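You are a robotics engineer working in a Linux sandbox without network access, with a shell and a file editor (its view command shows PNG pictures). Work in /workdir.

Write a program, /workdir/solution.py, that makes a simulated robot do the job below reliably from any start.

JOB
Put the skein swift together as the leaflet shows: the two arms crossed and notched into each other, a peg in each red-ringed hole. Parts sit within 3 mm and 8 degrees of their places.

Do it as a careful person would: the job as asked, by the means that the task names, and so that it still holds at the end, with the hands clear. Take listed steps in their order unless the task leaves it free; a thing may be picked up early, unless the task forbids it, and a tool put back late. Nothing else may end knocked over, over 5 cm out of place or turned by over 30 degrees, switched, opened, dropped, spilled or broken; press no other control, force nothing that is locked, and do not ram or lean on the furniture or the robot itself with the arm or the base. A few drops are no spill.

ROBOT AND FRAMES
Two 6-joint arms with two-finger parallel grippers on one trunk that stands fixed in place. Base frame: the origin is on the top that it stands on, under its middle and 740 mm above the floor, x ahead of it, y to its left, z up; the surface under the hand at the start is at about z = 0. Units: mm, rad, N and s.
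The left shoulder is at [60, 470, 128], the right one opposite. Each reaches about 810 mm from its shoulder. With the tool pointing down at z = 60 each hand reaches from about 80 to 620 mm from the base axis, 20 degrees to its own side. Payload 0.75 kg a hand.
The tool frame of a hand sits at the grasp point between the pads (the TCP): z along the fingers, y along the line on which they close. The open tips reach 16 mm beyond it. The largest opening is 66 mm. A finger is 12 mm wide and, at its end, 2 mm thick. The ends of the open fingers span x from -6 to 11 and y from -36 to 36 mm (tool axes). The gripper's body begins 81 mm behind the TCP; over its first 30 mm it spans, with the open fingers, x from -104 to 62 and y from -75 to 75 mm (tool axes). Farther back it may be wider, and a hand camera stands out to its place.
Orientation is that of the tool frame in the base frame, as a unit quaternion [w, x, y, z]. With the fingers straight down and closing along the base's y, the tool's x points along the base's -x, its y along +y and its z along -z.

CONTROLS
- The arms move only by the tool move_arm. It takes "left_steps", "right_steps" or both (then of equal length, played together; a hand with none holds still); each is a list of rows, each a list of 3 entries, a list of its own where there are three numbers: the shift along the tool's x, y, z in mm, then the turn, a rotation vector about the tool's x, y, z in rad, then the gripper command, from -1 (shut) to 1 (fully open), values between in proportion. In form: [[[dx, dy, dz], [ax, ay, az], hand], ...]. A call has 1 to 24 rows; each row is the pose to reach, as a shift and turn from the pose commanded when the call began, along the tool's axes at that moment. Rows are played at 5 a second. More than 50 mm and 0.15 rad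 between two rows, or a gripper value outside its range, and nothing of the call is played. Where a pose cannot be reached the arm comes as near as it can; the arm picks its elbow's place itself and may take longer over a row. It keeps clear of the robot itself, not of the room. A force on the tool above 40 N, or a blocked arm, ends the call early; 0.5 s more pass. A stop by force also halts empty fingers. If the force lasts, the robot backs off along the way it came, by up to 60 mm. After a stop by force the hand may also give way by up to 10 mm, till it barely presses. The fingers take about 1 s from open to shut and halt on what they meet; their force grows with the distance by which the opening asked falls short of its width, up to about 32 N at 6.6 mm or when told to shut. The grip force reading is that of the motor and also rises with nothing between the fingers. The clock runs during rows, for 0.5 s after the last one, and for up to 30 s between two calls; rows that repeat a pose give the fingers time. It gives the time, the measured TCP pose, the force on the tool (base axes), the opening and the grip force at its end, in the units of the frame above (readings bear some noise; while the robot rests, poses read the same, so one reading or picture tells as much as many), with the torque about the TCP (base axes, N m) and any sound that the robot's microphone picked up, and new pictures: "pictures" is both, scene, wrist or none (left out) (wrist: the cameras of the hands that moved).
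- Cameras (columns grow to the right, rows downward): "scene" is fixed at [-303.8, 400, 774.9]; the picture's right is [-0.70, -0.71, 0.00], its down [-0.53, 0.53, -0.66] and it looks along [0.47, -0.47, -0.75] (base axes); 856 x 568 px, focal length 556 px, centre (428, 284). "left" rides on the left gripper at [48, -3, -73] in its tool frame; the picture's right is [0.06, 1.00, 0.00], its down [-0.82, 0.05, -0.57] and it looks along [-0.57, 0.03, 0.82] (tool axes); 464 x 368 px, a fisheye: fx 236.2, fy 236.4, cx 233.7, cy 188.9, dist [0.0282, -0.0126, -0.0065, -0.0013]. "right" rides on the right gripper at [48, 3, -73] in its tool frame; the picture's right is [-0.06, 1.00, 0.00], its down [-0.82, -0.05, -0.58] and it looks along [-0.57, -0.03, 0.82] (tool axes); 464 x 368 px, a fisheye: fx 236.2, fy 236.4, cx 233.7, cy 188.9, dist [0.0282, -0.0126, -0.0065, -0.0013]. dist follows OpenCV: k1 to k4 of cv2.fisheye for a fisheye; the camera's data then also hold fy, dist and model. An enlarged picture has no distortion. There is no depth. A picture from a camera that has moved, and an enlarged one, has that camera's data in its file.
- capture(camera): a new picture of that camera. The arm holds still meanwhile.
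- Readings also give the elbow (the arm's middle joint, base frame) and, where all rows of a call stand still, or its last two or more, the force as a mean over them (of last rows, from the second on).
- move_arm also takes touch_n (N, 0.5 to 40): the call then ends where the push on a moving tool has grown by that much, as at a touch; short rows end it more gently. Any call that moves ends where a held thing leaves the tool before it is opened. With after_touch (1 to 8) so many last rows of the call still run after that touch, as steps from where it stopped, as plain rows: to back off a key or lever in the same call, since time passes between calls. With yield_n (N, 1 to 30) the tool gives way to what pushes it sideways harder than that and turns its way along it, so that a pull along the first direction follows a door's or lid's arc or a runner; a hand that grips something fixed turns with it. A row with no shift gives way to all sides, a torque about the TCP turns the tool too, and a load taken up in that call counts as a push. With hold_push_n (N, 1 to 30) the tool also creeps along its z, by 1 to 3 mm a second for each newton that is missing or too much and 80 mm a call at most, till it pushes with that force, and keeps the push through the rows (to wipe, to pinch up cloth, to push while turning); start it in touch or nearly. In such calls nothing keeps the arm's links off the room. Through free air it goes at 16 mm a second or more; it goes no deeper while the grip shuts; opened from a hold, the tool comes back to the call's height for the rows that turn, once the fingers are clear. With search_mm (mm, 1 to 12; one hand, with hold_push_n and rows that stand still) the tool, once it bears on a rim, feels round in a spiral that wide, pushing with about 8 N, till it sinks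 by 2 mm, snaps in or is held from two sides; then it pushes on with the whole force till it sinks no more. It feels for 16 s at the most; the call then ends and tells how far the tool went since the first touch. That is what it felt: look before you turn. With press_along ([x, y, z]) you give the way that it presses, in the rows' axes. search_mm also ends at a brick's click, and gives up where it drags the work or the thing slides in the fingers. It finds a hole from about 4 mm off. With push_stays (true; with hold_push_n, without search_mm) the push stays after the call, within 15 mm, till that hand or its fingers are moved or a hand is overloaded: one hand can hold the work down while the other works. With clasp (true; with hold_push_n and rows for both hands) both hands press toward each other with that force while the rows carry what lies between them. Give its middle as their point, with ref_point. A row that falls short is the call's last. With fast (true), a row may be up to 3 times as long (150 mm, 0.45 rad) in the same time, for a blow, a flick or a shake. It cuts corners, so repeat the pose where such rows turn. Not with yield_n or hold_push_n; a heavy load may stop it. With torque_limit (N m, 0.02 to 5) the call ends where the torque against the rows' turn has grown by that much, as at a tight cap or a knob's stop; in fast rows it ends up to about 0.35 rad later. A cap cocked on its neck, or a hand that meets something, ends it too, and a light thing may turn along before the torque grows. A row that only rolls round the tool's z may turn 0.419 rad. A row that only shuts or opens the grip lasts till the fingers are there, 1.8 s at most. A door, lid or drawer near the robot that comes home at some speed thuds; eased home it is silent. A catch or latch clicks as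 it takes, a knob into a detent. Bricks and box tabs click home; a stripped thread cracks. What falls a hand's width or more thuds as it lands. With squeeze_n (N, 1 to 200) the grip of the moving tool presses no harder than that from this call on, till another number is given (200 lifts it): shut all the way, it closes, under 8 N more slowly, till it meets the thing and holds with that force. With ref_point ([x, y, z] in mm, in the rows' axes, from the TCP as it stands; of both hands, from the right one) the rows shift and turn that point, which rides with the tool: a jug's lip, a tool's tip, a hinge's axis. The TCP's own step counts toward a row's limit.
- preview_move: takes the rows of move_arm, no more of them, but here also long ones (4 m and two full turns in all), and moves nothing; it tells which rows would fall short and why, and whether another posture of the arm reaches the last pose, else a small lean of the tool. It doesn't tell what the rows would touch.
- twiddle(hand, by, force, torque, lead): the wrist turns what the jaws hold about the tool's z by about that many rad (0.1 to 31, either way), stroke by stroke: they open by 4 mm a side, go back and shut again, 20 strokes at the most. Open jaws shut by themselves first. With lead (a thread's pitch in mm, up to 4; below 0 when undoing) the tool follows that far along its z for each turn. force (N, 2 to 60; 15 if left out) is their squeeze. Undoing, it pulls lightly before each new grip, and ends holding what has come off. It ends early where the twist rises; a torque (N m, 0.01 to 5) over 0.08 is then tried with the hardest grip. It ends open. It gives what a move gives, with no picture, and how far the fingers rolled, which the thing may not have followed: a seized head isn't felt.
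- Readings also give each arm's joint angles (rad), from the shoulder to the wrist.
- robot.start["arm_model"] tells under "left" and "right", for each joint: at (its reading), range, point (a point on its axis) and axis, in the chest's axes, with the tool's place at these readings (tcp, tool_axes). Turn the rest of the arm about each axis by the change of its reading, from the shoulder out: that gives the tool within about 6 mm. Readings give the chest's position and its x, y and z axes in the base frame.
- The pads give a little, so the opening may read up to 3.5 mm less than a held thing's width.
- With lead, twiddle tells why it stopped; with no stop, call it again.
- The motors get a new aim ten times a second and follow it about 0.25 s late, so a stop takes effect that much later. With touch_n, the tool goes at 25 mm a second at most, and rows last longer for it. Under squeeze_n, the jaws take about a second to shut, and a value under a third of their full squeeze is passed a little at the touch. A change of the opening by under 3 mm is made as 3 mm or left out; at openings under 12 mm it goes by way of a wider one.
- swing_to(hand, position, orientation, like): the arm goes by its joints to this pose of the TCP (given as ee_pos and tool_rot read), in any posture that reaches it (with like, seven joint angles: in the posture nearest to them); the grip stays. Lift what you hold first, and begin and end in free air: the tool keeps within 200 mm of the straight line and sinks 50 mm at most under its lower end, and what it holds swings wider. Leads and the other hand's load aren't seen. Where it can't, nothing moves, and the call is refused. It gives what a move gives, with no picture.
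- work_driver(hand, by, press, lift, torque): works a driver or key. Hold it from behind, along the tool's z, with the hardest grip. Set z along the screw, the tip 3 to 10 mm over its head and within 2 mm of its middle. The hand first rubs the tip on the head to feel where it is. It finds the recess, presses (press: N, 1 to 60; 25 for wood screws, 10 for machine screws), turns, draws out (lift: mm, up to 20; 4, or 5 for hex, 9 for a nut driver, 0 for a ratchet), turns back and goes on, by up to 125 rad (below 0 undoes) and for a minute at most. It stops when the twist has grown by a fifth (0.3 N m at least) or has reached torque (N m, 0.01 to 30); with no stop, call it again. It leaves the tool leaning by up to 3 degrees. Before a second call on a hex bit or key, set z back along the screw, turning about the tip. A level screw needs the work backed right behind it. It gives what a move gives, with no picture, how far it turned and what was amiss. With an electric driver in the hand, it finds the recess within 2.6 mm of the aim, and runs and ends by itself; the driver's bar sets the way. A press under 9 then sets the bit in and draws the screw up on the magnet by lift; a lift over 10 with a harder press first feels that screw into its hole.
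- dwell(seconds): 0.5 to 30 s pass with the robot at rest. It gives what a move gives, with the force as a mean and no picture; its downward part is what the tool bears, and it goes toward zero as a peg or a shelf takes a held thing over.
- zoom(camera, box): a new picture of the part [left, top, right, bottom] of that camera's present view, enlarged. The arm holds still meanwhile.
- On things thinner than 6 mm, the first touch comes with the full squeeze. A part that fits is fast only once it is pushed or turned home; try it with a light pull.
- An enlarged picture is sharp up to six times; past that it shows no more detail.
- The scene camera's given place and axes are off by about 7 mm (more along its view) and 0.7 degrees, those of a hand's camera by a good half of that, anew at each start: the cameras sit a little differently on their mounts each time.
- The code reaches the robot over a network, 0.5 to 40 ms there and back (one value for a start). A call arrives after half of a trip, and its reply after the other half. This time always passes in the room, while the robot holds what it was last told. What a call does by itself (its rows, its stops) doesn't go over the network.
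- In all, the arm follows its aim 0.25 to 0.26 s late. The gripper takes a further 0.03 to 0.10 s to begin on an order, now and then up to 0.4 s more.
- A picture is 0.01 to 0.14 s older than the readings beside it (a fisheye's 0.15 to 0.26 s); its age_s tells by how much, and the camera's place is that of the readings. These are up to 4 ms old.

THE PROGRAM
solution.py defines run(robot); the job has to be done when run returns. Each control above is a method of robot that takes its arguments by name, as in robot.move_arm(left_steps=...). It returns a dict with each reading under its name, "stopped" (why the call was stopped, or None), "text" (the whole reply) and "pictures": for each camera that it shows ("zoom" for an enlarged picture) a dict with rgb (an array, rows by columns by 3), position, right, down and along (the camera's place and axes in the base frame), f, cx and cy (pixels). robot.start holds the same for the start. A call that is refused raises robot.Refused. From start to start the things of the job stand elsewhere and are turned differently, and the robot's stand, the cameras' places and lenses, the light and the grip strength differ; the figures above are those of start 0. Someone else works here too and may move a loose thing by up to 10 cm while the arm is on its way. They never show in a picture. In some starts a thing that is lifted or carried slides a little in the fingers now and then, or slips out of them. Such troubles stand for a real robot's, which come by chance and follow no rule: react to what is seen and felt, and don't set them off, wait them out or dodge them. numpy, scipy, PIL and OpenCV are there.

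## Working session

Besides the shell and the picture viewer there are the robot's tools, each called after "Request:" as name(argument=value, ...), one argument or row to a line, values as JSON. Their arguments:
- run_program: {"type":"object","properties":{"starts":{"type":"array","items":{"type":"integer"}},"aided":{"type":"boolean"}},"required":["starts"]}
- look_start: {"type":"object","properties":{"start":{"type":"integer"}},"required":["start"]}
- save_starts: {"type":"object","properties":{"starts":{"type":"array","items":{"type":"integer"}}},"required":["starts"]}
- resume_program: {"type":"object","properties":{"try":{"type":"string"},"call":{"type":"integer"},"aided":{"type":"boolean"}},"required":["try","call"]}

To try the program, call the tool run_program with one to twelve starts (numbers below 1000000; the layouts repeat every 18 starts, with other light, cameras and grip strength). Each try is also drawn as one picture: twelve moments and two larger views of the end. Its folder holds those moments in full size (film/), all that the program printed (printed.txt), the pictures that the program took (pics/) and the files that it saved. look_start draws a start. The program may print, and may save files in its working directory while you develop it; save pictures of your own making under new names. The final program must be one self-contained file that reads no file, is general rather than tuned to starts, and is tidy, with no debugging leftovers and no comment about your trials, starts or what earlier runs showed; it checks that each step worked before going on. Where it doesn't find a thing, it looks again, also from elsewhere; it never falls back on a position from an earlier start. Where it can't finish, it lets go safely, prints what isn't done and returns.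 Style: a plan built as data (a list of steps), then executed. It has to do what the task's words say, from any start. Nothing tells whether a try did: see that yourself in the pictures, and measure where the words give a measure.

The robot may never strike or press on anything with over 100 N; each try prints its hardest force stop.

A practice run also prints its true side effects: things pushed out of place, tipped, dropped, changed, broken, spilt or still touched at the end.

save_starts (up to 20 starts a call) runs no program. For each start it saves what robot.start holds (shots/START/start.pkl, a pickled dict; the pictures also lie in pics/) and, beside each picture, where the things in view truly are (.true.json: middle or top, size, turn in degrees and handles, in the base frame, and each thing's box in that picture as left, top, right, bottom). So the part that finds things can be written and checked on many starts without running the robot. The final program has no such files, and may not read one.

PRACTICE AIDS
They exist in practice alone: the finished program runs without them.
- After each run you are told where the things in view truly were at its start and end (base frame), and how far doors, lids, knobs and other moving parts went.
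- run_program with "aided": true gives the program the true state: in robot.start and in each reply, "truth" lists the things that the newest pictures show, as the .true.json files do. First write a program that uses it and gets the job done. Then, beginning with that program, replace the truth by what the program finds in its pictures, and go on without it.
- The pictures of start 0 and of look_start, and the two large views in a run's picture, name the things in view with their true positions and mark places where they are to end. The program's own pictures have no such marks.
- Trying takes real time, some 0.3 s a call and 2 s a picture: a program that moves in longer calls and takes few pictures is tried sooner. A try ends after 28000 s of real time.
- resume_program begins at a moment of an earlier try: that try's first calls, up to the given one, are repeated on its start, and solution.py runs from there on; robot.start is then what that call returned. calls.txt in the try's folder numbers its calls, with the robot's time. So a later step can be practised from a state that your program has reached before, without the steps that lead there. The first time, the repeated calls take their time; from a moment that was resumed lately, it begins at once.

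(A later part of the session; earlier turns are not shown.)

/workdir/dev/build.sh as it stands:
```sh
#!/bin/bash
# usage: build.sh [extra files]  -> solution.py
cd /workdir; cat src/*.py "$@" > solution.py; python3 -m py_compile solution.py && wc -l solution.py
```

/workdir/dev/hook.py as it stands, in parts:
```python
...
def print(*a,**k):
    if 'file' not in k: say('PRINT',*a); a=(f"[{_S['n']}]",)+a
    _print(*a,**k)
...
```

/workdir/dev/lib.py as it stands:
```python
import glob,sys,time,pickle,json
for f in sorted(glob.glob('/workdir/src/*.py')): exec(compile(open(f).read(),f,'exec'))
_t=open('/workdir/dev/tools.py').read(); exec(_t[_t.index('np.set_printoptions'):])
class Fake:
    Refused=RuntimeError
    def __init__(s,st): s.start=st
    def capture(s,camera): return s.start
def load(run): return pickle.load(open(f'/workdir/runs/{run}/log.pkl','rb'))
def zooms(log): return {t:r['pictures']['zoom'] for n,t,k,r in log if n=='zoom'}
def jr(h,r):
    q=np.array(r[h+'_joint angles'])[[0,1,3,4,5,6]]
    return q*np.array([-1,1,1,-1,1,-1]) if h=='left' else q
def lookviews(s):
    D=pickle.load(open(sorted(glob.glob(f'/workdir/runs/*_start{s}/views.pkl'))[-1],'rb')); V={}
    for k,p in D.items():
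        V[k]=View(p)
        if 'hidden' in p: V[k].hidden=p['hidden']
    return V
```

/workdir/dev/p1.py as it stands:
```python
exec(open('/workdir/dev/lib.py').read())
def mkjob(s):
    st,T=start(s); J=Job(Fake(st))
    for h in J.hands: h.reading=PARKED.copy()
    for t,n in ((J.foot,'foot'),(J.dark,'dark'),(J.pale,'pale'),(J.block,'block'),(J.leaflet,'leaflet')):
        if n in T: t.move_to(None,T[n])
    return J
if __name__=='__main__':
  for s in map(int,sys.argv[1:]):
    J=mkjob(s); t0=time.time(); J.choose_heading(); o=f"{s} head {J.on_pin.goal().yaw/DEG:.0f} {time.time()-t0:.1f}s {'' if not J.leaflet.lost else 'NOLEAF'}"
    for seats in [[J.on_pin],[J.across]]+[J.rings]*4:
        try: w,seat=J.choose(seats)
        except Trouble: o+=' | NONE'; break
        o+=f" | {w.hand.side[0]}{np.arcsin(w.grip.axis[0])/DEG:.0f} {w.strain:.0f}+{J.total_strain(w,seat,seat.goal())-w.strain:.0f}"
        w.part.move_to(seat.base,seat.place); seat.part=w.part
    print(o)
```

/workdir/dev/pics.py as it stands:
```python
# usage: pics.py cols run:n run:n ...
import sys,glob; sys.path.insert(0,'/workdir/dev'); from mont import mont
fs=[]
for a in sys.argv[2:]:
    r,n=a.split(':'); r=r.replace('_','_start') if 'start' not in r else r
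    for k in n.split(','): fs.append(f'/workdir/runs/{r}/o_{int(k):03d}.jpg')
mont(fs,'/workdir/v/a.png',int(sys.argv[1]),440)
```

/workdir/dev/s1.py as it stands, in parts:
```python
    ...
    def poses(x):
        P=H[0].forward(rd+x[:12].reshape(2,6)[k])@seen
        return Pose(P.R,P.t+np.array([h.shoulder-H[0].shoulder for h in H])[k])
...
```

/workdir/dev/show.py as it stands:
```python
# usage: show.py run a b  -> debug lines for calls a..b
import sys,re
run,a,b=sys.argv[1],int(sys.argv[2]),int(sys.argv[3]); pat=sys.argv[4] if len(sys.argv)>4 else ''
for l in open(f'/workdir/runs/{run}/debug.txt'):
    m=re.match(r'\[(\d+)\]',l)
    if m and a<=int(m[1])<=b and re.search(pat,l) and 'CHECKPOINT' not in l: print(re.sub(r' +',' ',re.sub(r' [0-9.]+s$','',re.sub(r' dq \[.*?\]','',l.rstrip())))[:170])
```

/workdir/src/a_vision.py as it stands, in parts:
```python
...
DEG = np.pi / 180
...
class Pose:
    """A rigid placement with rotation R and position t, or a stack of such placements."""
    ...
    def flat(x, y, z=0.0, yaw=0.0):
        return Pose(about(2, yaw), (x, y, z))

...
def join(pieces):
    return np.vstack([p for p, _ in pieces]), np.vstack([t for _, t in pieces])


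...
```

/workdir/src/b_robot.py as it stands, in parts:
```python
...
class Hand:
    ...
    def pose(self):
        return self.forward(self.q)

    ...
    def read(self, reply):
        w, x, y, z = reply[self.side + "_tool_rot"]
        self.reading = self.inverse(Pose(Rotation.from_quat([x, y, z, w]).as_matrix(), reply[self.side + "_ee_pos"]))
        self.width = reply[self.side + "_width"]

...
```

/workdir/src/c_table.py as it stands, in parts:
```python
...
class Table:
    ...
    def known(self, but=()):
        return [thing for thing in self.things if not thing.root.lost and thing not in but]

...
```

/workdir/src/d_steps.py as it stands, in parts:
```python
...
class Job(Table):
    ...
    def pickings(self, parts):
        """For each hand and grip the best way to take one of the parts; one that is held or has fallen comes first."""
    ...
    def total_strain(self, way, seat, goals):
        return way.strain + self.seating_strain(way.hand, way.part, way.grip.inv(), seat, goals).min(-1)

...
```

```bash
cd /workdir && cat > dev/p3.py <<'E'
__name__='x'; exec(open('/workdir/dev/p1.py').read())
for s in map(int,sys.argv[1:]):
    J=mkjob(s); H=np.arange(0,180,7.5); headings=Pose.flat(*J.foot.pose.t,H*DEG); poses={J.foot:headings}
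    print(s,{t.name:(t.pose.t[:2].round().tolist(),round(t.pose.yaw/DEG)) for t in J.known(J.pegs)}); print(' '.join(f"{x:4.0f}" for x in H))
    for seat in J.seats:
        goals=poses[seat.parts[0]]=poses[seat.base]@seat.place
        print(' '.join(f"{x:4.1f}" if x<99 else '   -' for x in np.min([np.full(len(H),100.)]+[J.total_strain(w,seat,goals) for w in J.pickings(seat.parts)],0)))
E
python3 dev/p3.py 13 17 8 2; dev/build.sh dev/hook.py
```

```text
13 {'foot': ([413.0, 12.0], 65), 'dark arm': ([320.0, -216.0], 177), 'pale arm': ([381.0, -354.0], 161), 'peg block': ([438.0, 195.0], 94), 'leaflet': ([184.0, 86.0], 91)}
   0    8   15   22   30   38   45   52   60   68   75   82   90   98  105  112  120  128  135  142  150  158  165  172
   -    -    -    -    -  4.7  2.6  2.5    -    -    -    -    -    -  7.2  2.3  3.6    -    -    -    -    -    -    -
   -    -  7.9  2.1  3.4    -    -    -    -    -    -    -    -    -    -    -    -  4.6  2.5  2.5    -    -    -    -
 0.5  0.7  0.6  0.6  0.7  0.6  0.6  1.3  1.9  2.5  3.7  5.6 10.1    -    -    -    -    -    -  8.9  6.3  4.8  3.8  3.0
 2.3  2.0  1.4  0.7  0.5  0.4  0.3  0.3  0.2  0.2  0.1  0.2  1.3  1.1  0.1  0.0  0.0  0.0  0.1  0.1  0.3  0.3  0.4  0.5
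10.1    -    -    -    -    -    -  8.9  6.3  4.8  3.8  3.0  2.3  2.0  1.4  0.7  0.5  0.4  0.3  0.3  0.2  0.2  0.1  0.2
 1.3  1.1  0.1  0.0  0.0  0.0  0.1  0.1  0.3  0.3  0.4  0.5  0.5  0.7  0.6  0.6  0.7  0.6  0.6  1.3  1.9  2.5  3.7  5.6
17 {'foot': ([434.0, 39.0], 114), 'dark arm': ([441.0, -215.0], -162), 'pale arm': ([424.0, -327.0], -174), 'peg block': ([394.0, 231.0], 97), 'leaflet': ([185.0, 91.0], 83)}
   0    8   15   22   30   38   45   52   60   68   75   82   90   98  105  112  120  128  135  142  150  158  165  172
 9.0  6.2  3.7  2.2  1.8  1.8  4.7    -  6.8  2.1  2.5    -    -    -  8.9    -    -    -    -    -    -    -    -    -
   -    -  9.1    -    -    -    -    -    -    -    -    -  8.5  5.8  3.4  1.8  1.5  1.5  4.4    -  6.5  1.8  2.4    -
 0.1  0.2  0.2  0.3  0.3  0.4  0.4  0.6  1.5  1.7  3.0  6.2  8.4  9.4 11.2    -    -    -    - 11.3  7.9  4.9  3.1  2.4
 1.9  1.7  1.3  0.7  0.5  0.4  0.4  0.3  0.3  0.2  0.2  0.1  0.1  0.1  0.1  0.1  0.0  0.0  0.0  0.0  0.0  0.1  0.1  0.1
 8.4  9.4 11.2    -    -    -    - 11.3  7.9  4.9  3.1  2.4  1.9  1.7  1.3  0.7  0.5  0.4  0.4  0.3  0.3  0.2  0.2  0.1
 0.1  0.1  0.1  0.1  0.0  0.0  0.0  0.0  0.0  0.1  0.1  0.1  0.1  0.2  0.2  0.3  0.3  0.4  0.4  0.6  1.5  1.7  3.0  6.2
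8 {'foot': ([136.0, -85.0], -100), 'dark arm': ([148.0, 203.0], -1), 'pale arm': ([150.0, 275.0], 7), 'peg block': ([97.0, -272.0], -96), 'leaflet': ([403.0, -84.0], -70)}
   0    8   15   22   30   38   45   52   60   68   75   82   90   98  105  112  120  128  135  142  150  158  165  172
 5.9  7.7  7.7  6.5  5.4  3.9  2.2  3.1    -    -  6.1    -    -    -  2.8  1.7  7.2    -    -    -    -    -    -    -
   -    -  3.0  1.7  7.2    -    -    -    -    -    -    -  5.7  7.5  7.5  6.3  5.4  3.8  2.1  3.5    -    -  6.9    -
 0.9  0.3  0.2  0.2  0.2  0.2  0.2  0.2  0.2  0.2  0.2  0.2  0.2  0.2  0.2  0.2  0.2  0.2  0.2  0.2  0.2  0.2  0.2  0.2
 0.2  0.2  0.3  0.3  0.3  0.3  0.3  0.4  0.4  0.4  0.4  0.4  0.4  0.4  0.4  1.1  2.5  8.7    -    -    -    -    -  4.6
 0.2  0.2  0.2  0.2  0.2  0.2  0.2  0.2  0.2  0.2  0.2  0.2  0.2  0.2  0.3  0.3  0.3  0.3  0.3  0.4  0.4  0.4  0.4  0.4
 0.4  0.4  0.4  1.1  2.5  8.7    -    -    -    -    -  4.6  0.9  0.3  0.2  0.2  0.2  0.2  0.2  0.2  0.2  0.2  0.2  0.2
2 {'foot': ([77.0, 156.0], 90), 'dark arm': ([122.0, -100.0], -171), 'pale arm': ([53.0, -248.0], 166), 'peg block': ([190.0, 341.0], 112)}
   0    8   15   22   30   38   45   52   60   68   75   82   90   98  105  112  120  128  135  142  150  158  165  172
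 5.5  5.5  5.4  5.4  5.4 10.9    -    -    -    -    -    - 10.7  5.3  1.5  1.4  1.5  1.8  2.6  4.3  5.4  5.4  5.4  5.4
10.8  5.5  1.4  1.4  1.3  1.6  2.4  4.0    -    -    -    -    -    -    -    -    -    -    -    -    -    -    -    -
 0.4  0.4  0.6  0.8  1.0  1.6  4.4    -    -    -    -  3.9  0.9  0.6  0.4  0.4  0.4  0.4  0.4  0.4  0.4  0.4  0.4  0.4
 0.4  0.4  0.4  0.4  0.4  0.4  0.4  0.4  0.6  0.7  0.8  0.8  0.8  0.8  0.8  0.7  0.7  0.5  0.4  0.4  0.4  0.4  0.4  0.4
 0.9  0.6  0.4  0.4  0.4  0.4  0.4  0.4  0.4  0.4  0.4  0.4  0.4  0.4  0.4  0.4  0.4  0.4  0.4  0.4  0.6  0.7  0.8  0.8
 0.8  0.8  0.8  0.7  0.7  0.5  0.4  0.4  0.4  0.4  0.4  0.4  0.4  0.4  0.6  0.8  1.0  1.6  4.4    -    -    -    -  3.9
1698 solution.py
```

Request:
run_program(
  starts=[2,5,6,7,8,10,11,12,13,16,17],
)

```text
start 2: the program ran to its end; ended at 490 s after 329 calls; force stops 0; side effects: none; picture: runs/016_start2/film.png
truly, at the start (base frame, mm): swift foot middle [77.0, 156.0, 38.0], turned 90.0 degrees; dark arm middle [122.0, -100.0, 10.0], turned -171.0 degrees; pale arm middle [53.0, -248.0, 10.0], turned 166.0 degrees; swift peg middle [234.0, 326.0, 54.0], turned 112.0 degrees; swift peg middle [169.0, 300.0, 54.0], turned 112.0 degrees; swift peg middle [212.0, 382.0, 54.0], turned 112.0 degrees; swift peg middle [147.0, 356.0, 54.0], turned 112.0 degrees; peg block middle [190.0, 341.0, 12.0], turned 112.0 degrees
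truly, at the end (base frame, mm): swift foot middle [77.0, 156.0, 38.0], turned 90.0 degrees; dark arm middle [77.0, 156.0, 52.0], turned 12.0 degrees; pale arm middle [77.0, 157.0, 52.0], turned -79.0 degrees; swift peg middle [99.0, 44.0, 92.0], turned 100.0 degrees; swift peg middle [-36.0, 132.0, 92.0], turned -169.0 degrees; swift peg middle [189.0, 180.0, 92.0], turned -168.0 degrees; swift peg middle [54.0, 270.0, 91.0], turned 11.0 degrees; peg block middle [190.0, 339.0, 12.0], turned 113.0 degrees
[329] The swift is put together.
[329] robot time 490.3 cpu 53

start 5: the program ran to its end; ended at 458 s after 334 calls; force stops 0; side effects: none; picture: runs/016_start5/film.png
truly, at the start (base frame, mm): swift foot middle [166.0, -55.0, 38.0], turned -107.0 degrees; dark arm middle [257.0, 132.0, 10.0], turned -4.0 degrees; pale arm middle [202.0, 267.0, 10.0], turned -11.0 degrees; swift peg middle [49.0, -201.0, 54.0], turned -119.0 degrees; swift peg middle [110.0, -234.0, 54.0], turned -119.0 degrees; swift peg middle [20.0, -253.0, 54.0], turned -119.0 degrees; swift peg middle [82.0, -287.0, 54.0], turned -119.0 degrees; swift leaflet middle [412.0, -163.0, 133.0], turned -103.0 degrees; peg block middle [65.0, -244.0, 12.0], turned -119.0 degrees
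truly, at the end (base frame, mm): swift foot middle [166.0, -55.0, 38.0], turned -107.0 degrees; dark arm middle [166.0, -55.0, 52.0], turned 28.0 degrees; pale arm middle [165.0, -55.0, 52.0], turned 118.0 degrees; swift peg middle [220.0, -156.0, 91.0], turned -152.0 degrees; swift peg middle [64.0, -109.0, 92.0], turned -109.0 degrees; swift peg middle [111.0, 47.0, 91.0], turned -151.0 degrees; swift peg middle [267.0, -1.0, 92.0], turned -31.0 degrees; swift leaflet middle [412.0, -163.0, 133.0], turned -103.0 degrees
[255] put peg 3 of 4 in a red-ringed hole: the peg 3 does not go in
[334] The swift is put together.
[334] robot time 457.9 cpu 51

start 6: the program ran to its end; ended at 506 s after 336 calls; force stops 0; side effects: none; picture: runs/016_start6/film.png
truly, at the start (base frame, mm): swift foot middle [161.0, 65.0, 38.0], turned 53.0 degrees; dark arm middle [85.0, -197.0, 10.0], turned -180.0 degrees; pale arm middle [83.0, -306.0, 10.0], turned -170.0 degrees; swift peg middle [200.0, 282.0, 54.0], turned 114.0 degrees; swift peg middle [136.0, 254.0, 54.0], turned 114.0 degrees; swift peg middle [175.0, 337.0, 54.0], turned 114.0 degrees; swift peg middle [111.0, 309.0, 54.0], turned 114.0 degrees; peg block middle [156.0, 295.0, 12.0], turned 114.0 degrees
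truly, at the end (base frame, mm): swift foot middle [161.0, 65.0, 38.0], turned 53.0 degrees; dark arm middle [161.0, 65.0, 52.0], turned 62.0 degrees; pale arm middle [161.0, 65.0, 52.0], turned -28.0 degrees; swift peg middle [60.0, 119.0, 91.0], turned 93.0 degrees; swift peg middle [216.0, 166.0, 92.0], turned 108.0 degrees; swift peg middle [107.0, -36.0, 92.0], turned -25.0 degrees; swift peg middle [263.0, 10.0, 91.0], turned 4.0 degrees; peg block middle [156.0, 295.0, 12.0], turned 114.0 degrees
[71] notch the pale arm into the dark one: the pale arm was lost from sight
[80] notch the pale arm into the dark one: the pale arm was not where it had been
[336] The swift is put together.
[336] robot time 505.5 cpu 52

start 7: the program ran to its end; ended at 404 s after 275 calls; force stops 0; side effects: none; picture: runs/016_start7/film.png
truly, at the start (base frame, mm): swift foot middle [166.0, 1.0, 38.0], turned -76.0 degrees; dark arm middle [250.0, 260.0, 10.0], turned -6.0 degrees; pale arm middle [256.0, 345.0, 10.0], turned -3.0 degrees; swift peg middle [175.0, -174.0, 54.0], turned -68.0 degrees; swift peg middle [240.0, -147.0, 54.0], turned -68.0 degrees; swift peg middle [198.0, -229.0, 54.0], turned -68.0 degrees; swift peg middle [262.0, -202.0, 54.0], turned -68.0 degrees; swift leaflet middle [461.0, -48.0, 133.0], turned -80.0 degrees; peg block middle [219.0, -188.0, 12.0], turned -68.0 degrees
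truly, at the end (base frame, mm): swift foot middle [166.0, 1.0, 38.0], turned -76.0 degrees; dark arm middle [166.0, 1.0, 52.0], turned -130.0 degrees; pale arm middle [167.0, 1.0, 52.0], turned -40.0 degrees; swift peg middle [79.0, 75.0, 92.0], turned -10.0 degrees; swift peg middle [255.0, -72.0, 91.0], turned -72.0 degrees; swift peg middle [240.0, 90.0, 92.0], turned -55.0 degrees; swift peg middle [92.0, -87.0, 92.0], turned -42.0 degrees
[275] The swift is put together.
[275] robot time 403.8 cpu 50

start 8: the program ran to its end; ended at 446 s after 304 calls; force stops 0; side effects: none; picture: runs/016_start8/film.png
truly, at the start (base frame, mm): swift foot middle [136.0, -85.0, 38.0], turned -100.0 degrees; dark arm middle [148.0, 203.0, 10.0], turned -1.0 degrees; pale arm middle [150.0, 275.0, 10.0], turned 7.0 degrees; swift peg middle [65.0, -239.0, 54.0], turned -96.0 degrees; swift peg middle [134.0, -246.0, 54.0], turned -96.0 degrees; swift peg middle [59.0, -299.0, 54.0], turned -96.0 degrees; swift peg middle [128.0, -306.0, 54.0], turned -96.0 degrees; peg block middle [97.0, -272.0, 12.0], turned -96.0 degrees; swift leaflet middle [403.0, -84.0, 133.0], turned -70.0 degrees
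truly, at the end (base frame, mm): swift foot middle [136.0, -85.0, 38.0], turned -100.0 degrees; dark arm middle [136.0, -85.0, 52.0], turned 111.0 degrees; pale arm middle [136.0, -85.0, 52.0], turned 21.0 degrees; swift peg middle [28.0, -127.0, 91.0], turned -101.0 degrees; swift peg middle [178.0, -192.0, 92.0], turned -113.0 degrees; swift peg middle [243.0, -44.0, 92.0], turned -10.0 degrees; swift peg middle [94.0, 22.0, 92.0], turned -114.0 degrees
[41] put the dark arm on the foot's pin: stopped in row 6 (left hand): the held thing left the tool; the commanded pose is now the measured one
[49] put the dark arm on the foot's pin: the dark arm was not where it had been
[106] notch the pale arm into the dark one: stopped in row 9 (left hand): the held thing left the tool; the commanded pose is now the measured one
[304] The swift is put together.
[304] robot time 446.3 cpu 59

start 10: the program ran to its end; ended at 478 s after 306 calls; force stops 0; side effects: none; picture: runs/016_start10/film.png
truly, at the start (base frame, mm): swift foot middle [155.0, -14.0, 38.0], turned -104.0 degrees; dark arm middle [135.0, 230.0, 10.0], turned 15.0 degrees; pale arm middle [198.0, 328.0, 10.0], turned 4.0 degrees; swift peg middle [-3.0, -140.0, 54.0], turned -101.0 degrees; swift peg middle [65.0, -153.0, 54.0], turned -101.0 degrees; swift peg middle [-15.0, -199.0, 54.0], turned -101.0 degrees; swift peg middle [54.0, -212.0, 54.0], turned -101.0 degrees; swift leaflet middle [424.0, 3.0, 133.0], turned -94.0 degrees; peg block middle [25.0, -176.0, 12.0], turned -101.0 degrees
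truly, at the end (base frame, mm): swift foot middle [155.0, -14.0, 38.0], turned -104.0 degrees; dark arm middle [155.0, -14.0, 52.0], turned -143.0 degrees; pale arm middle [155.0, -15.0, 52.0], turned -53.0 degrees; swift peg middle [247.0, 56.0, 92.0], turned -158.0 degrees; swift peg middle [60.0, -158.0, 55.0], turned -89.0 degrees; swift peg middle [63.0, -84.0, 92.0], turned -112.0 degrees; swift peg middle [225.0, -106.0, 91.0], turned -132.0 degrees
[182] put peg 3 of 4 in a red-ringed hole: the peg 3 was lost from sight
[237] put peg 4 of 4 in a red-ringed hole: the peg 3 was lost from sight
[242] put peg 4 of 4 in a red-ringed hole: the peg 3 was lost from sight
[249] put peg 4 of 4 in a red-ringed hole: the peg 3 was lost from sight
[254] put peg 4 of 4 in a red-ringed hole: the peg 3 was lost from sight
[259] put peg 4 of 4 in a red-ringed hole: the peg 3 was lost from sight
[268] put peg 4 of 4 in a red-ringed hole: the peg 3 was lost from sight
[273] put peg 4 of 4 in a red-ringed hole: the peg 3 was lost from sight
[278] put peg 4 of 4 in a red-ringed hole: the peg 3 was lost from sight
[283] put peg 4 of 4 in a red-ringed hole: the peg 3 was lost from sight
[288] put peg 4 of 4 in a red-ringed hole: the peg 3 was lost from sight
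[296] put peg 4 of 4 in a red-ringed hole: the peg 3 was lost from sight
[301] put peg 4 of 4 in a red-ringed hole: there is no room to take the peg 3 this way
[306] Not done: put peg 4 of 4 in a red-ringed hole; look over the swift
[306] robot time 478.2 cpu 49

start 11: the program ran to its end; ended at 412 s after 282 calls; force stops 0; side effects: none; picture: runs/016_start11/film.png
truly, at the start (base frame, mm): swift foot middle [188.0, -63.0, 38.0], turned -56.0 degrees; dark arm middle [107.0, 163.0, 10.0], turned 1.0 degrees; pale arm middle [115.0, 306.0, 10.0], turned -10.0 degrees; swift peg middle [165.0, -230.0, 54.0], turned -77.0 degrees; swift peg middle [233.0, -214.0, 54.0], turned -77.0 degrees; swift peg middle [179.0, -289.0, 54.0], turned -77.0 degrees; swift peg middle [247.0, -273.0, 54.0], turned -77.0 degrees; swift leaflet middle [477.0, -64.0, 133.0], turned -95.0 degrees; peg block middle [206.0, -251.0, 12.0], turned -77.0 degrees
truly, at the end (base frame, mm): swift foot middle [188.0, -63.0, 38.0], turned -56.0 degrees; dark arm middle [188.0, -63.0, 52.0], turned -49.0 degrees; pale arm middle [188.0, -63.0, 52.0], turned 41.0 degrees; swift peg middle [113.0, 24.0, 92.0], turned -49.0 degrees; swift peg middle [263.0, -150.0, 92.0], turned -79.0 degrees; swift peg middle [274.0, 12.0, 92.0], turned -16.0 degrees; swift peg middle [101.0, -139.0, 91.0], turned -34.0 degrees; peg block middle [206.0, -251.0, 12.0], turned -77.0 degrees
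[27] put the dark arm on the foot's pin: the dark arm was lost from sight
[41] put the dark arm on the foot's pin: the dark arm was not where it had been
[282] The swift is put together.
[282] robot time 412.4 cpu 52

start 12: the program ran to its end; ended at 399 s after 264 calls; force stops 0; side effects: none; picture: runs/016_start12/film.png
truly, at the start (base frame, mm): swift foot middle [171.0, -47.0, 38.0], turned -64.0 degrees; dark arm middle [155.0, 156.0, 10.0], turned 19.0 degrees; pale arm middle [161.0, 309.0, 10.0], turned -3.0 degrees; swift peg middle [148.0, -216.0, 54.0], turned -97.0 degrees; swift peg middle [217.0, -225.0, 54.0], turned -97.0 degrees; swift peg middle [140.0, -276.0, 54.0], turned -97.0 degrees; swift peg middle [209.0, -285.0, 54.0], turned -97.0 degrees; swift leaflet middle [447.0, -155.0, 133.0], turned -85.0 degrees; peg block middle [178.0, -251.0, 12.0], turned -97.0 degrees
truly, at the end (base frame, mm): swift foot middle [171.0, -47.0, 38.0], turned -64.0 degrees; dark arm middle [171.0, -47.0, 52.0], turned -151.0 degrees; pale arm middle [171.0, -48.0, 52.0], turned 119.0 degrees; swift peg middle [226.0, -149.0, 91.0], turned -107.0 degrees; swift peg middle [69.0, -102.0, 92.0], turned -60.0 degrees; swift peg middle [116.0, 53.0, 92.0], turned -17.0 degrees; swift peg middle [272.0, 8.0, 92.0], turned -76.0 degrees; swift leaflet middle [447.0, -155.0, 133.0], turned -85.0 degrees; peg block middle [179.0, -250.0, 12.0], turned -97.0 degrees
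[264] The swift is put together.
[264] robot time 399.3 cpu 50

start 13: the program ran to its end; ended at 122 s after 58 calls; force stops 0; side effects: none; picture: runs/016_start13/film.png
truly, at the start (base frame, mm): swift foot middle [413.0, 12.0, 38.0], turned 65.0 degrees; dark arm middle [320.0, -216.0, 10.0], turned 177.0 degrees; pale arm middle [381.0, -354.0, 10.0], turned 161.0 degrees; swift peg middle [474.0, 168.0, 54.0], turned 94.0 degrees; swift peg middle [405.0, 163.0, 54.0], turned 94.0 degrees; swift peg middle [471.0, 227.0, 54.0], turned 94.0 degrees; swift peg middle [401.0, 223.0, 54.0], turned 94.0 degrees; swift leaflet middle [184.0, 86.0, 133.0], turned 91.0 degrees; peg block middle [438.0, 195.0, 12.0], turned 94.0 degrees
truly, at the end (base frame, mm): swift foot middle [413.0, 12.0, 38.0], turned 65.0 degrees; dark arm middle [319.0, -216.0, 10.0], turned 177.0 degrees; pale arm middle [381.0, -354.0, 10.0], turned 161.0 degrees; swift peg middle [474.0, 168.0, 54.0], turned 94.0 degrees; swift peg middle [405.0, 163.0, 54.0], turned 94.0 degrees; swift peg middle [471.0, 227.0, 54.0], turned 94.0 degrees; swift peg middle [401.0, 223.0, 54.0], turned 94.0 degrees
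[36] put the dark arm on the foot's pin: stopped in row 9 (right hand): the held thing left the tool; the commanded pose is now the measured one
[41] put the dark arm on the foot's pin: no hand can bring the part to its place
[44] put the dark arm on the foot's pin: no hand can bring the part to its place
[47] put the dark arm on the foot's pin: no hand can bring the part to its place
[49] put the dark arm on the foot's pin: no hand can bring the part to its place
[50] put the dark arm on the foot's pin: no hand can bring the part to its place
[51] put the dark arm on the foot's pin: no hand can bring the part to its place
[52] put the dark arm on the foot's pin: no hand can bring the part to its place
[53] put the dark arm on the foot's pin: no hand can bring the part to its place
[54] put the dark arm on the foot's pin: no hand can bring the part to its place
[55] put the dark arm on the foot's pin: no hand can bring the part to its place
[56] put the dark arm on the foot's pin: no hand can bring the part to its place
[58] Not done: put the dark arm on the foot's pin; notch the pale arm into the dark one; put peg 1 of 4 in a red-ringed hole; put peg 2 of 4 in a red-ringed hole; put peg 3 of 4 in a red-ringed hole; put peg 4 of 4 in a red-ringed hole; look over the swift
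[58] robot time 122.3 cpu 22

start 16: the program ran to its end; ended at 333 s after 233 calls; force stops 0; side effects: none; picture: runs/016_start16/film.png
truly, at the start (base frame, mm): swift foot middle [186.0, -46.0, 38.0], turned 61.0 degrees; dark arm middle [87.0, -194.0, 10.0], turned 179.0 degrees; pale arm middle [74.0, -308.0, 10.0], turned -165.0 degrees; swift peg middle [203.0, 209.0, 54.0], turned 73.0 degrees; swift peg middle [136.0, 230.0, 54.0], turned 73.0 degrees; swift peg middle [221.0, 267.0, 54.0], turned 73.0 degrees; swift peg middle [154.0, 287.0, 54.0], turned 73.0 degrees; peg block middle [178.0, 248.0, 12.0], turned 73.0 degrees
truly, at the end (base frame, mm): swift foot middle [186.0, -46.0, 38.0], turned 61.0 degrees; dark arm middle [186.0, -46.0, 52.0], turned -145.0 degrees; pale arm middle [186.0, -46.0, 52.0], turned 125.0 degrees; swift peg middle [281.0, 19.0, 92.0], turned 64.0 degrees; swift peg middle [301.0, 154.0, 10.0], turned 134.0 degrees; swift peg middle [120.0, 49.0, 91.0], turned 35.0 degrees; swift peg middle [154.0, 287.0, 54.0], turned 73.0 degrees; peg block middle [179.0, 248.0, 12.0], turned 73.0 degrees
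[198] put peg 3 of 4 in a red-ringed hole: the peg 2 cannot be made out in the fingers
[202] put peg 3 of 4 in a red-ringed hole: the peg 2 cannot be made out in the fingers
[204] put peg 3 of 4 in a red-ringed hole: the peg 2 cannot be made out in the fingers
[206] put peg 3 of 4 in a red-ringed hole: the peg 2 cannot be made out in the fingers
[208] put peg 3 of 4 in a red-ringed hole: the peg 2 cannot be made out in the fingers
[210] put peg 3 of 4 in a red-ringed hole: the peg 2 cannot be made out in the fingers
[212] put peg 3 of 4 in a red-ringed hole: the peg 2 cannot be made out in the fingers
[214] put peg 3 of 4 in a red-ringed hole: the peg 2 cannot be made out in the fingers
[216] put peg 3 of 4 in a red-ringed hole: the peg 2 cannot be made out in the fingers
[218] put peg 3 of 4 in a red-ringed hole: the peg 2 cannot be made out in the fingers
[220] put peg 3 of 4 in a red-ringed hole: the peg 2 cannot be made out in the fingers
[222] put peg 3 of 4 in a red-ringed hole: the peg 2 cannot be made out in the fingers
[233] Not done: put peg 3 of 4 in a red-ringed hole; put peg 4 of 4 in a red-ringed hole; look over the swift
[233] robot time 332.9 cpu 40

start 17: the program ran to its end; ended at 94 s after 39 calls; force stops 0; side effects: none; picture: runs/016_start17/film.png
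truly, at the start (base frame, mm): swift foot middle [434.0, 39.0, 38.0], turned 114.0 degrees; dark arm middle [441.0, -215.0, 10.0], turned -162.0 degrees; pale arm middle [424.0, -327.0, 10.0], turned -174.0 degrees; swift peg middle [432.0, 205.0, 54.0], turned 97.0 degrees; swift peg middle [362.0, 197.0, 54.0], turned 97.0 degrees; swift peg middle [425.0, 265.0, 54.0], turned 97.0 degrees; swift peg middle [355.0, 257.0, 54.0], turned 97.0 degrees; peg block middle [394.0, 231.0, 12.0], turned 97.0 degrees; swift leaflet middle [185.0, 91.0, 133.0], turned 83.0 degrees
truly, at the end (base frame, mm): swift foot middle [434.0, 39.0, 38.0], turned 114.0 degrees; dark arm middle [441.0, -215.0, 10.0], turned -162.0 degrees; pale arm middle [424.0, -327.0, 10.0], turned -174.0 degrees; swift peg middle [432.0, 205.0, 54.0], turned 97.0 degrees; swift peg middle [362.0, 197.0, 54.0], turned 97.0 degrees; swift peg middle [425.0, 265.0, 54.0], turned 97.0 degrees; swift peg middle [355.0, 257.0, 54.0], turned 97.0 degrees; peg block middle [394.0, 231.0, 12.0], turned 97.0 degrees
[22] put the dark arm on the foot's pin: no hand can bring the part to its place
[25] put the dark arm on the foot's pin: no hand can bring the part to its place
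[28] put the dark arm on the foot's pin: no hand can bring the part to its place
[29] put the dark arm on the foot's pin: no hand can bring the part to its place
[30] put the dark arm on the foot's pin: no hand can bring the part to its place
[31] put the dark arm on the foot's pin: no hand can bring the part to its place
[32] put the dark arm on the foot's pin: no hand can bring the part to its place
[33] put the dark arm on the foot's pin: no hand can bring the part to its place
[34] put the dark arm on the foot's pin: no hand can bring the part to its place
[35] put the dark arm on the foot's pin: no hand can bring the part to its place
[36] put the dark arm on the foot's pin: no hand can bring the part to its place
[37] put the dark arm on the foot's pin: no hand can bring the part to its place
[39] Not done: put the dark arm on the foot's pin; notch the pale arm into the dark one; put peg 1 of 4 in a red-ringed hole; put peg 2 of 4 in a red-ringed hole; put peg 3 of 4 in a red-ringed hole; put peg 4 of 4 in a red-ringed hole; look over the swift
[39] robot time 93.8 cpu 21
```

```bash
cd /workdir && python3 dev/show.py 016_start10 172 186 'choose|spot|track|move|PRINT'; echo; python3 dev/show.py 016_start16 186 204 'choose|spot|track|move|PRINT|grip|see_load'; ls runs/016_start10/o_1[78]*.jpg runs/016_start16/o_{18,19,20}*.jpg | tr '\n' ' '
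```

```text
[172] track peg 2 ok s1.00 n77 e0.46 [ 67.6 -83.6 56.3] yaw94.6 ax[0. 1.6] d[ 0.1 0.2 -0. ]
[172] track dark arm ok s0.98 n178 e0.30 [161.2 -15.8 42.5] yaw-144.4 ax[-0. 0.1] d[-0.2 0.3 -0.6]
[173] move right tcp [ 67.4 -79.1 124.1] err [-0.1 0.4 0.7] F [0.0, 7.8, 1.2] w 18.1
[174] track peg 2 ok s0.98 n62 e0.84 [ 67.4 -82.1 48.5] yaw95.3 ax[ 0.2 -0.3] d[0. 0.1 0. ]
[174] track dark arm ok s0.98 n183 e0.27 [161.4 -15.9 42.7] yaw-144.7 ax[-0.7 -0.5] d[ 0.2 -0.1 0.2]
[176] move right tcp [ 67.4 -92.5 156.4] err [-0.7 -0.2 -0.3] F [-0.2, 2.2, -5.3] w 42.2
[177] move right tcp [ 68.6 -106.1 189.7] err [-0.4 -0.6 0.9] F [-1.0, 1.1, -6.1] w 42.2
[178] spot dark arm ok s0.94 n292 e0.29 [160.4 -15.9 42.4] yaw-145.3 ax[ 0.2 -0.2] d[-1. -0. -0.3]
[178] choose right peg 3 seat 2 pick 0.1 total 0.3 lean 31
[179] move right tcp [ 73.7 -186.7 150.9] err [-0.1 0.2 1.8] F [-0.3, 7.1, 2.5] w 42.2
[180] spot peg block ok s0.72 n162 e0.53 [ 30.8 -176.3 0.3] yaw79.3 ax[0.2 0.1] d[-0.3 0.5 0.1]
[180] track5 peg 3 ok s0.67 n42 e3.27 [ 58.9 -163.3 14.4] yaw94.3 ax[-0.2 -0.7] d[-11.9 -9.9 3.2]
[181] move right tcp [ 60.4 -175.5 116.8] err [ 0.9 -0.3 0.5] F [1.9, 0.7, 4.8] w 42.2
[182] track5 peg 3 FAIL s0.20 n121 e2.37 
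[182] PRINT put peg 3 of 4 in a red-ringed hole: the peg 3 was lost from sight
[184] move right tcp [ 60.1 -175.7 139.6] err [-0.2 -0.2 0.8] F [0.3, 1.4, -6.1] w 48.2
[185] move right tcp [ 59.8 -176.2 162.2] err [-0.3 -0.5 0.6] F [0.1, 1.9, -6.4] w 48.2
[185] choose right peg 4 seat 2 pick 0.2 total 0.6 lean 22
[186] move right tcp [ 2.4 -169.6 155.5] err [-0.2 0.3 -1.1] F [0.0, -6.9, -3.7] w 42.2

[186] move left tcp [131.9 251.4 157.9] err [-1.1 0.2 3.9] F [3.6, -4.2, 2.5] w 41.9
[187] spot peg block ok s0.89 n148 e0.54 [181.9 246. 0.3] yaw71.7 ax[-0.6 -0.2] d[ 1.1 -0.4 -0.8]
[187] track peg 2 ok s0.88 n43 e2.74 [138.8 228.1 10.9] yaw-78.3 ax[-0.3 0. ] d[-0.4 -0.4 0.1]
[188] move left tcp [136.4 235.6 113.4] err [-0.7 0.8 -0.8] F [1.1, 0.4, 4.6] w 41.9
[189] track peg 2 ok s0.93 n146 e0.32 [138.9 228.6 12. ] yaw-78.3 ax[-0.3 0.2] d[0.2 0.6 1.1]
[190] move left tcp [140.3 224.4 88.5] err [ 1.1 -1. -0.9] F [0.4, -0.5, 4.3] w 41.9
[191] track peg 2 ok s0.93 n137 e0.26 [138.9 228.4 12. ] yaw-78.3 ax[-0.3 0.3] d[-0. -0.2 0. ]
[192] grip left (0.0,) width 18.2
[193] move left tcp [139.8 224.9 124.7] err [-0.4 -0. 1.8] F [1.5, -0.6, -5.8] w 18.2
[194] track5 peg 2 ok s0.91 n105 e0.35 [139.3 228.3 49.1] yaw-78.4 ax[-0.3 1.3] d[-0.2 1.2 0.5]
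[194] see_load left peg 2 hold [ 5. 0. 75.4] yaw-179.6 ax[21.3 0.4]
[195] move left tcp [182.8 94.6 187.7] err [-0.7 0.2 -0.5] F [-1.0, 7.6, -3.8] w 17.5
[196] move left tcp [151.7 -19.9 228.1] err [-1.3 0. -0.7] F [-1.4, 11.3, -5.0] w 17.5
[197] move left tcp [121.7 -97.2 160.1] err [ 2.7 2.5 -4. ] F [-1.1, 13.5, -1.4] w 17.5
[198] track5 peg 2 FAIL s0.42 n79 e0.94 
[198] PRINT put peg 3 of 4 in a red-ringed hole: the peg 2 cannot be made out in the fingers
[199] grip left (0.0,) width 17.5
[200] move left tcp [120.5 -96.8 180.9] err [-1.1 0.4 -1.2] F [-0.3, 1.9, -4.6] w 17.5
[201] move left tcp [119.7 -97.3 203.4] err [-0.8 -0.4 0.5] F [-1.7, 15.5, -5.4] w 17.5
[201] choose left peg 2 seat 2 pick 0.0 total 1.2 lean 22
[202] track5 peg 2 FAIL s0.36 n77 e1.14 
[202] PRINT put peg 3 of 4 in a red-ringed hole: the peg 2 cannot be made out in the fingers
[203] grip left (0.0,) width 17.5
[203] choose left peg 2 seat 2 pick 0.0 total 1.2 lean 22
[204] track5 peg 2 FAIL s0.38 n77 e1.08 
[204] PRINT put peg 3 of 4 in a red-ringed hole: the peg 2 cannot be made out in the fingers
runs/016_start10/o_170.jpg runs/016_start10/o_172.jpg runs/016_start10/o_174.jpg runs/016_start10/o_178.jpg runs/016_start10/o_180.jpg runs/016_start10/o_182.jpg runs/016_start10/o_187.jpg runs/016_start10/o_189.jpg runs/016_start16/o_181.jpg runs/016_start16/o_185.jpg runs/016_start16/o_187.jpg runs/016_start16/o_189.jpg runs/016_start16/o_191.jpg runs/016_start16/o_194.jpg runs/016_start16/o_198.jpg runs/016_start16/o_202.jpg runs/016_start16/o_204.jpg runs/016_start16/o_206.jpg runs/016_start16/o_208.jpg 
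```

```bash
cd /workdir && python3 dev/pics.py 3 016_10:180,182,178 016_16:194,198,202; grep -h "spot peg block" runs/016_start10/debug.txt | cut -c1-130 | head -12; grep -h "grip right (0" runs/016_start10/debug.txt | head
```

```text
[8]   spot peg block FAIL    0.2s
[12]   spot peg block ok s0.87 n246 e1.74 [  23.3 -171.9    0.8] yaw78.6 ax[ 0.6 -0.3] d[-4.6  2.3  0.8] 0.7s
[101]   spot peg block ok s0.79 n278 e0.37 [  28.7 -175.7    0.1] yaw78.7 ax[ 0.2 -0. ] d[1.5 0.2 0.1] 0.8s
[134]   spot peg block ok s0.77 n261 e0.33 [  29.7 -177.1   -1. ] yaw78.8 ax[0.2 0.2] d[ 0.7 -0.7 -2.1] 0.6s
[180]   spot peg block ok s0.72 n162 e0.53 [  30.8 -176.3    0.3] yaw79.3 ax[0.2 0.1] d[-0.3  0.5  0.1] 0.5s
[187]   spot peg block ok s0.67 n149 e0.39 [  30.9 -176.8    0.3] yaw79.3 ax[0.3 0.2] d[12.   9.3 -2.7] 0.5s
[237]   spot peg block ok s0.65 n140 e0.41 [  30.9 -176.8   -0.2] yaw79.1 ax[-1.7  0.4] d[-1.  -0.2 -0.4] 0.4s
[242]   spot peg block ok s0.67 n134 e0.53 [  30.2 -175.4   -0.1] yaw79.2 ax[ 0.3 -0.1] d[-0.6  1.3  0.1] 0.4s
[247]   spot peg block ok s0.67 n107 e0.53 [  31.3 -176.6   -0.9] yaw79.2 ax[-0.2 -0.3] d[ 1.1 -1.2 -0.8] 0.3s
[254]   spot peg block ok s0.70 n161 e0.36 [  30.3 -175.5    0.7] yaw79.2 ax[ 0.2 -0.1] d[13.9  8.2 -0.8] 0.4s
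[259]   spot peg block ok s0.71 n143 e0.47 [  31.  -174.2    0.9] yaw79.4 ax[0.2 0.6] d[0.7 1.2 0.2] 0.4s
[266]   spot peg block ok s0.68 n112 e0.40 [  32.3 -177.3   -1.4] yaw79.3 ax[-0.2 -0.4] d[ 1.3 -3.1 -2.2] 0.3s
[112] grip right (0.0,) width 18.5 0.0s
[141] grip right (0.0,) width 18.3 0.0s
[193] grip right (0.0,) width 18.5 0.0s
```

View /workdir/v/a.png

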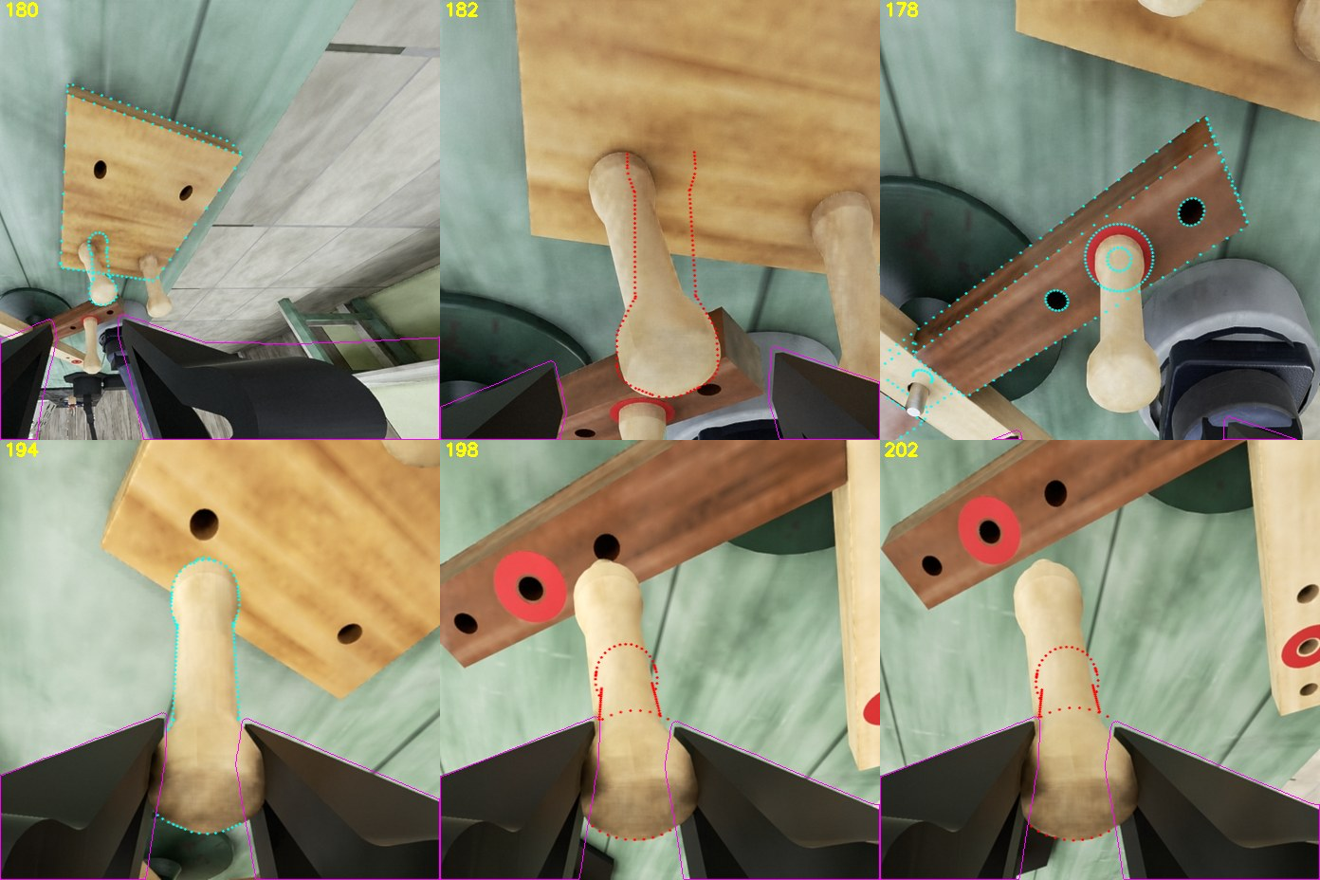

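```bash
cd /workdir && python3 dev/pics.py 3 016_10:101,134,30,32,60,62 2>&1 | tail -1; ls runs/016_start10/o_0*.jpg | sed 's/.*o_//;s/.jpg//' | tr '\n' ' '; echo; python3 dev/show.py 016_start10 100 178 'choose|spot peg|track.* peg [134]|route|grip' | head -20; echo; python3 dev/show.py 016_start5 200 256 'choose|MISS|enter|lower|stir|see_load'
```

```text
FileNotFoundError: [Errno 2] No such file or directory: '/workdir/runs/016_start10/o_030.jpg'
005 008 012 014 016 020 023 025 027 029 032 035 036 038 040 044 050 052 054 056 058 060 064 067 069 071 075 079 080 082 084 087 089 091 093 097 
[101] spot peg block ok s0.79 n278 e0.37 [ 28.7 -175.7 0.1] yaw78.7 ax[ 0.2 -0. ] d[1.5 0.2 0.1]
[101] track peg 1 ok s0.96 n57 e1.49 [ 57.1 -212.7 11.9] yaw93.7 ax[ 0.3 -0.2] d[ 0. -0.7 1. ]
[105] track peg 1 ok s0.93 n146 e0.33 [ 57.8 -212.8 12.1] yaw93.7 ax[ 0.3 -0.5] d[ 0.7 -0.1 0.2]
[108] track peg 1 ok s0.90 n135 e0.28 [ 58.6 -212.7 11.7] yaw93.7 ax[ 0.2 -0.4] d[ 0.8 0. -0.4]
[111] track peg 1 ok s0.94 n135 e0.27 [ 57.5 -212.7 11.6] yaw93.7 ax[ 0.5 -0.4] d[-1. 0. -0.1]
[112] grip right (0.0,) width 18.5
[115] track5 peg 1 ok s0.91 n110 e0.34 [ 55.2 -211.8 48.4] yaw94.2 ax[ 0.6 -1.6] d[-0.9 0.6 1.3]
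[115] route right 3 -> [ 1.2 -0.1 1.9 -0.1 0.9 0.1]
[119] track5 peg 1 ok s0.75 n111 e0.34 [ 192.8 -107.1 87.5] yaw65.5 ax[0.1 0.3] d[0.1 0. 0.1]
[122] track peg 1 ok s0.93 n87 e0.43 [ 225. -108.6 76.4] yaw64.8 ax[ 0.1 -0.1] d[-0. -0. 0.2]
[124] track peg 1 ok s0.94 n85 e0.44 [ 227.3 -108. 69.6] yaw64.4 ax[ 0.2 -0.3] d[-0. -0.1 -0. ]
[126] track peg 1 ok s0.96 n81 e0.45 [ 226.9 -109.2 57.1] yaw64.4 ax[0.9 1.2] d[-0. -0. -0.1]
[128] track peg 1 ok s0.97 n69 e0.85 [ 228.7 -108.2 47.6] yaw65.1 ax[-0.1 0.1] d[-0.1 -0.2 0. ]
[129] grip right (42.0,) width 42.4
[132] choose right peg 2 seat 3 pick 0.0 total 0.0 lean 22
[132] route right 1 -> [ 1.8 -0.6 2.4 0.1 0.9 -0.1]
[134] spot peg block ok s0.77 n261 e0.33 [ 29.7 -177.1 -1. ] yaw78.8 ax[0.2 0.2] d[ 0.7 -0.7 -2.1]
[141] grip right (0.0,) width 18.3
[143] route right 3 -> [ 1.6 -0.2 2. 0. 0.9 -0.1]
[175] grip right (42.0,) width 42.2

[202] see_load right peg 3 hold [ 3.9 -0.3 76.8] yaw179.6 ax[20.3 0.7]
[205] watch MISS [-0.5 -0.1 25.3] yaw 30.9 tilt [0.3 0.6]
[207] watch MISS [ 0.1 -0.1 18.1] yaw 29.8 tilt [0.3 0.4]
[212] watch MISS [ 0.6 2.2 18.7] yaw 29.9 tilt [0.2 0. ]
[218] watch MISS [ 0.8 -2. 13.3] yaw 30.0 tilt [0.5 1. ]
[218] enter False lead [-0.5 1.4 0. ]
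[220] watch MISS [-0.6 -0.3 19.1] yaw 31.1 tilt [1. 1.5]
[222] watch MISS [ 1.4 0.8 14.8] yaw 30.2 tilt [0.1 0.1]
[226] watch MISS [-0.1 2.2 15.5] yaw 30.0 tilt [0. 0.1]
[232] watch MISS [-0.2 2.9 13.4] yaw 30.4 tilt [0.2 0.6]
[232] enter False lead [-0.4 -0.7 0. ]
[234] watch MISS [ 1.7 4.4 24. ] yaw 30.3 tilt [-0.3 0.3]
[236] watch MISS [ 1.4 1.6 20.2] yaw 29.9 tilt [0. 0.]
[241] watch MISS [ 1.4 1.9 21.1] yaw 29.5 tilt [ 0.1 -0.5]
[245] watch MISS [-0.4 1.6 13.1] yaw 29.4 tilt [0.5 0.1]
[245] enter False lead [-0.2 -1.8 0. ]
[247] watch MISS [ 0.2 2.6 29. ] yaw 29.2 tilt [ 0.3 -0.4]
[249] watch MISS [ 1.1 0.4 20.9] yaw 30.0 tilt [-0.2 -0.2]
[252] watch MISS [ 0.7 -0.9 19.8] yaw 30.0 tilt [-0.1 0. ]
[254] watch MISS [-0.9 -3.7 13.3] yaw 30.1 tilt [0.5 1.6]
[254] enter False lead [0.5 0.8 0. ]
```

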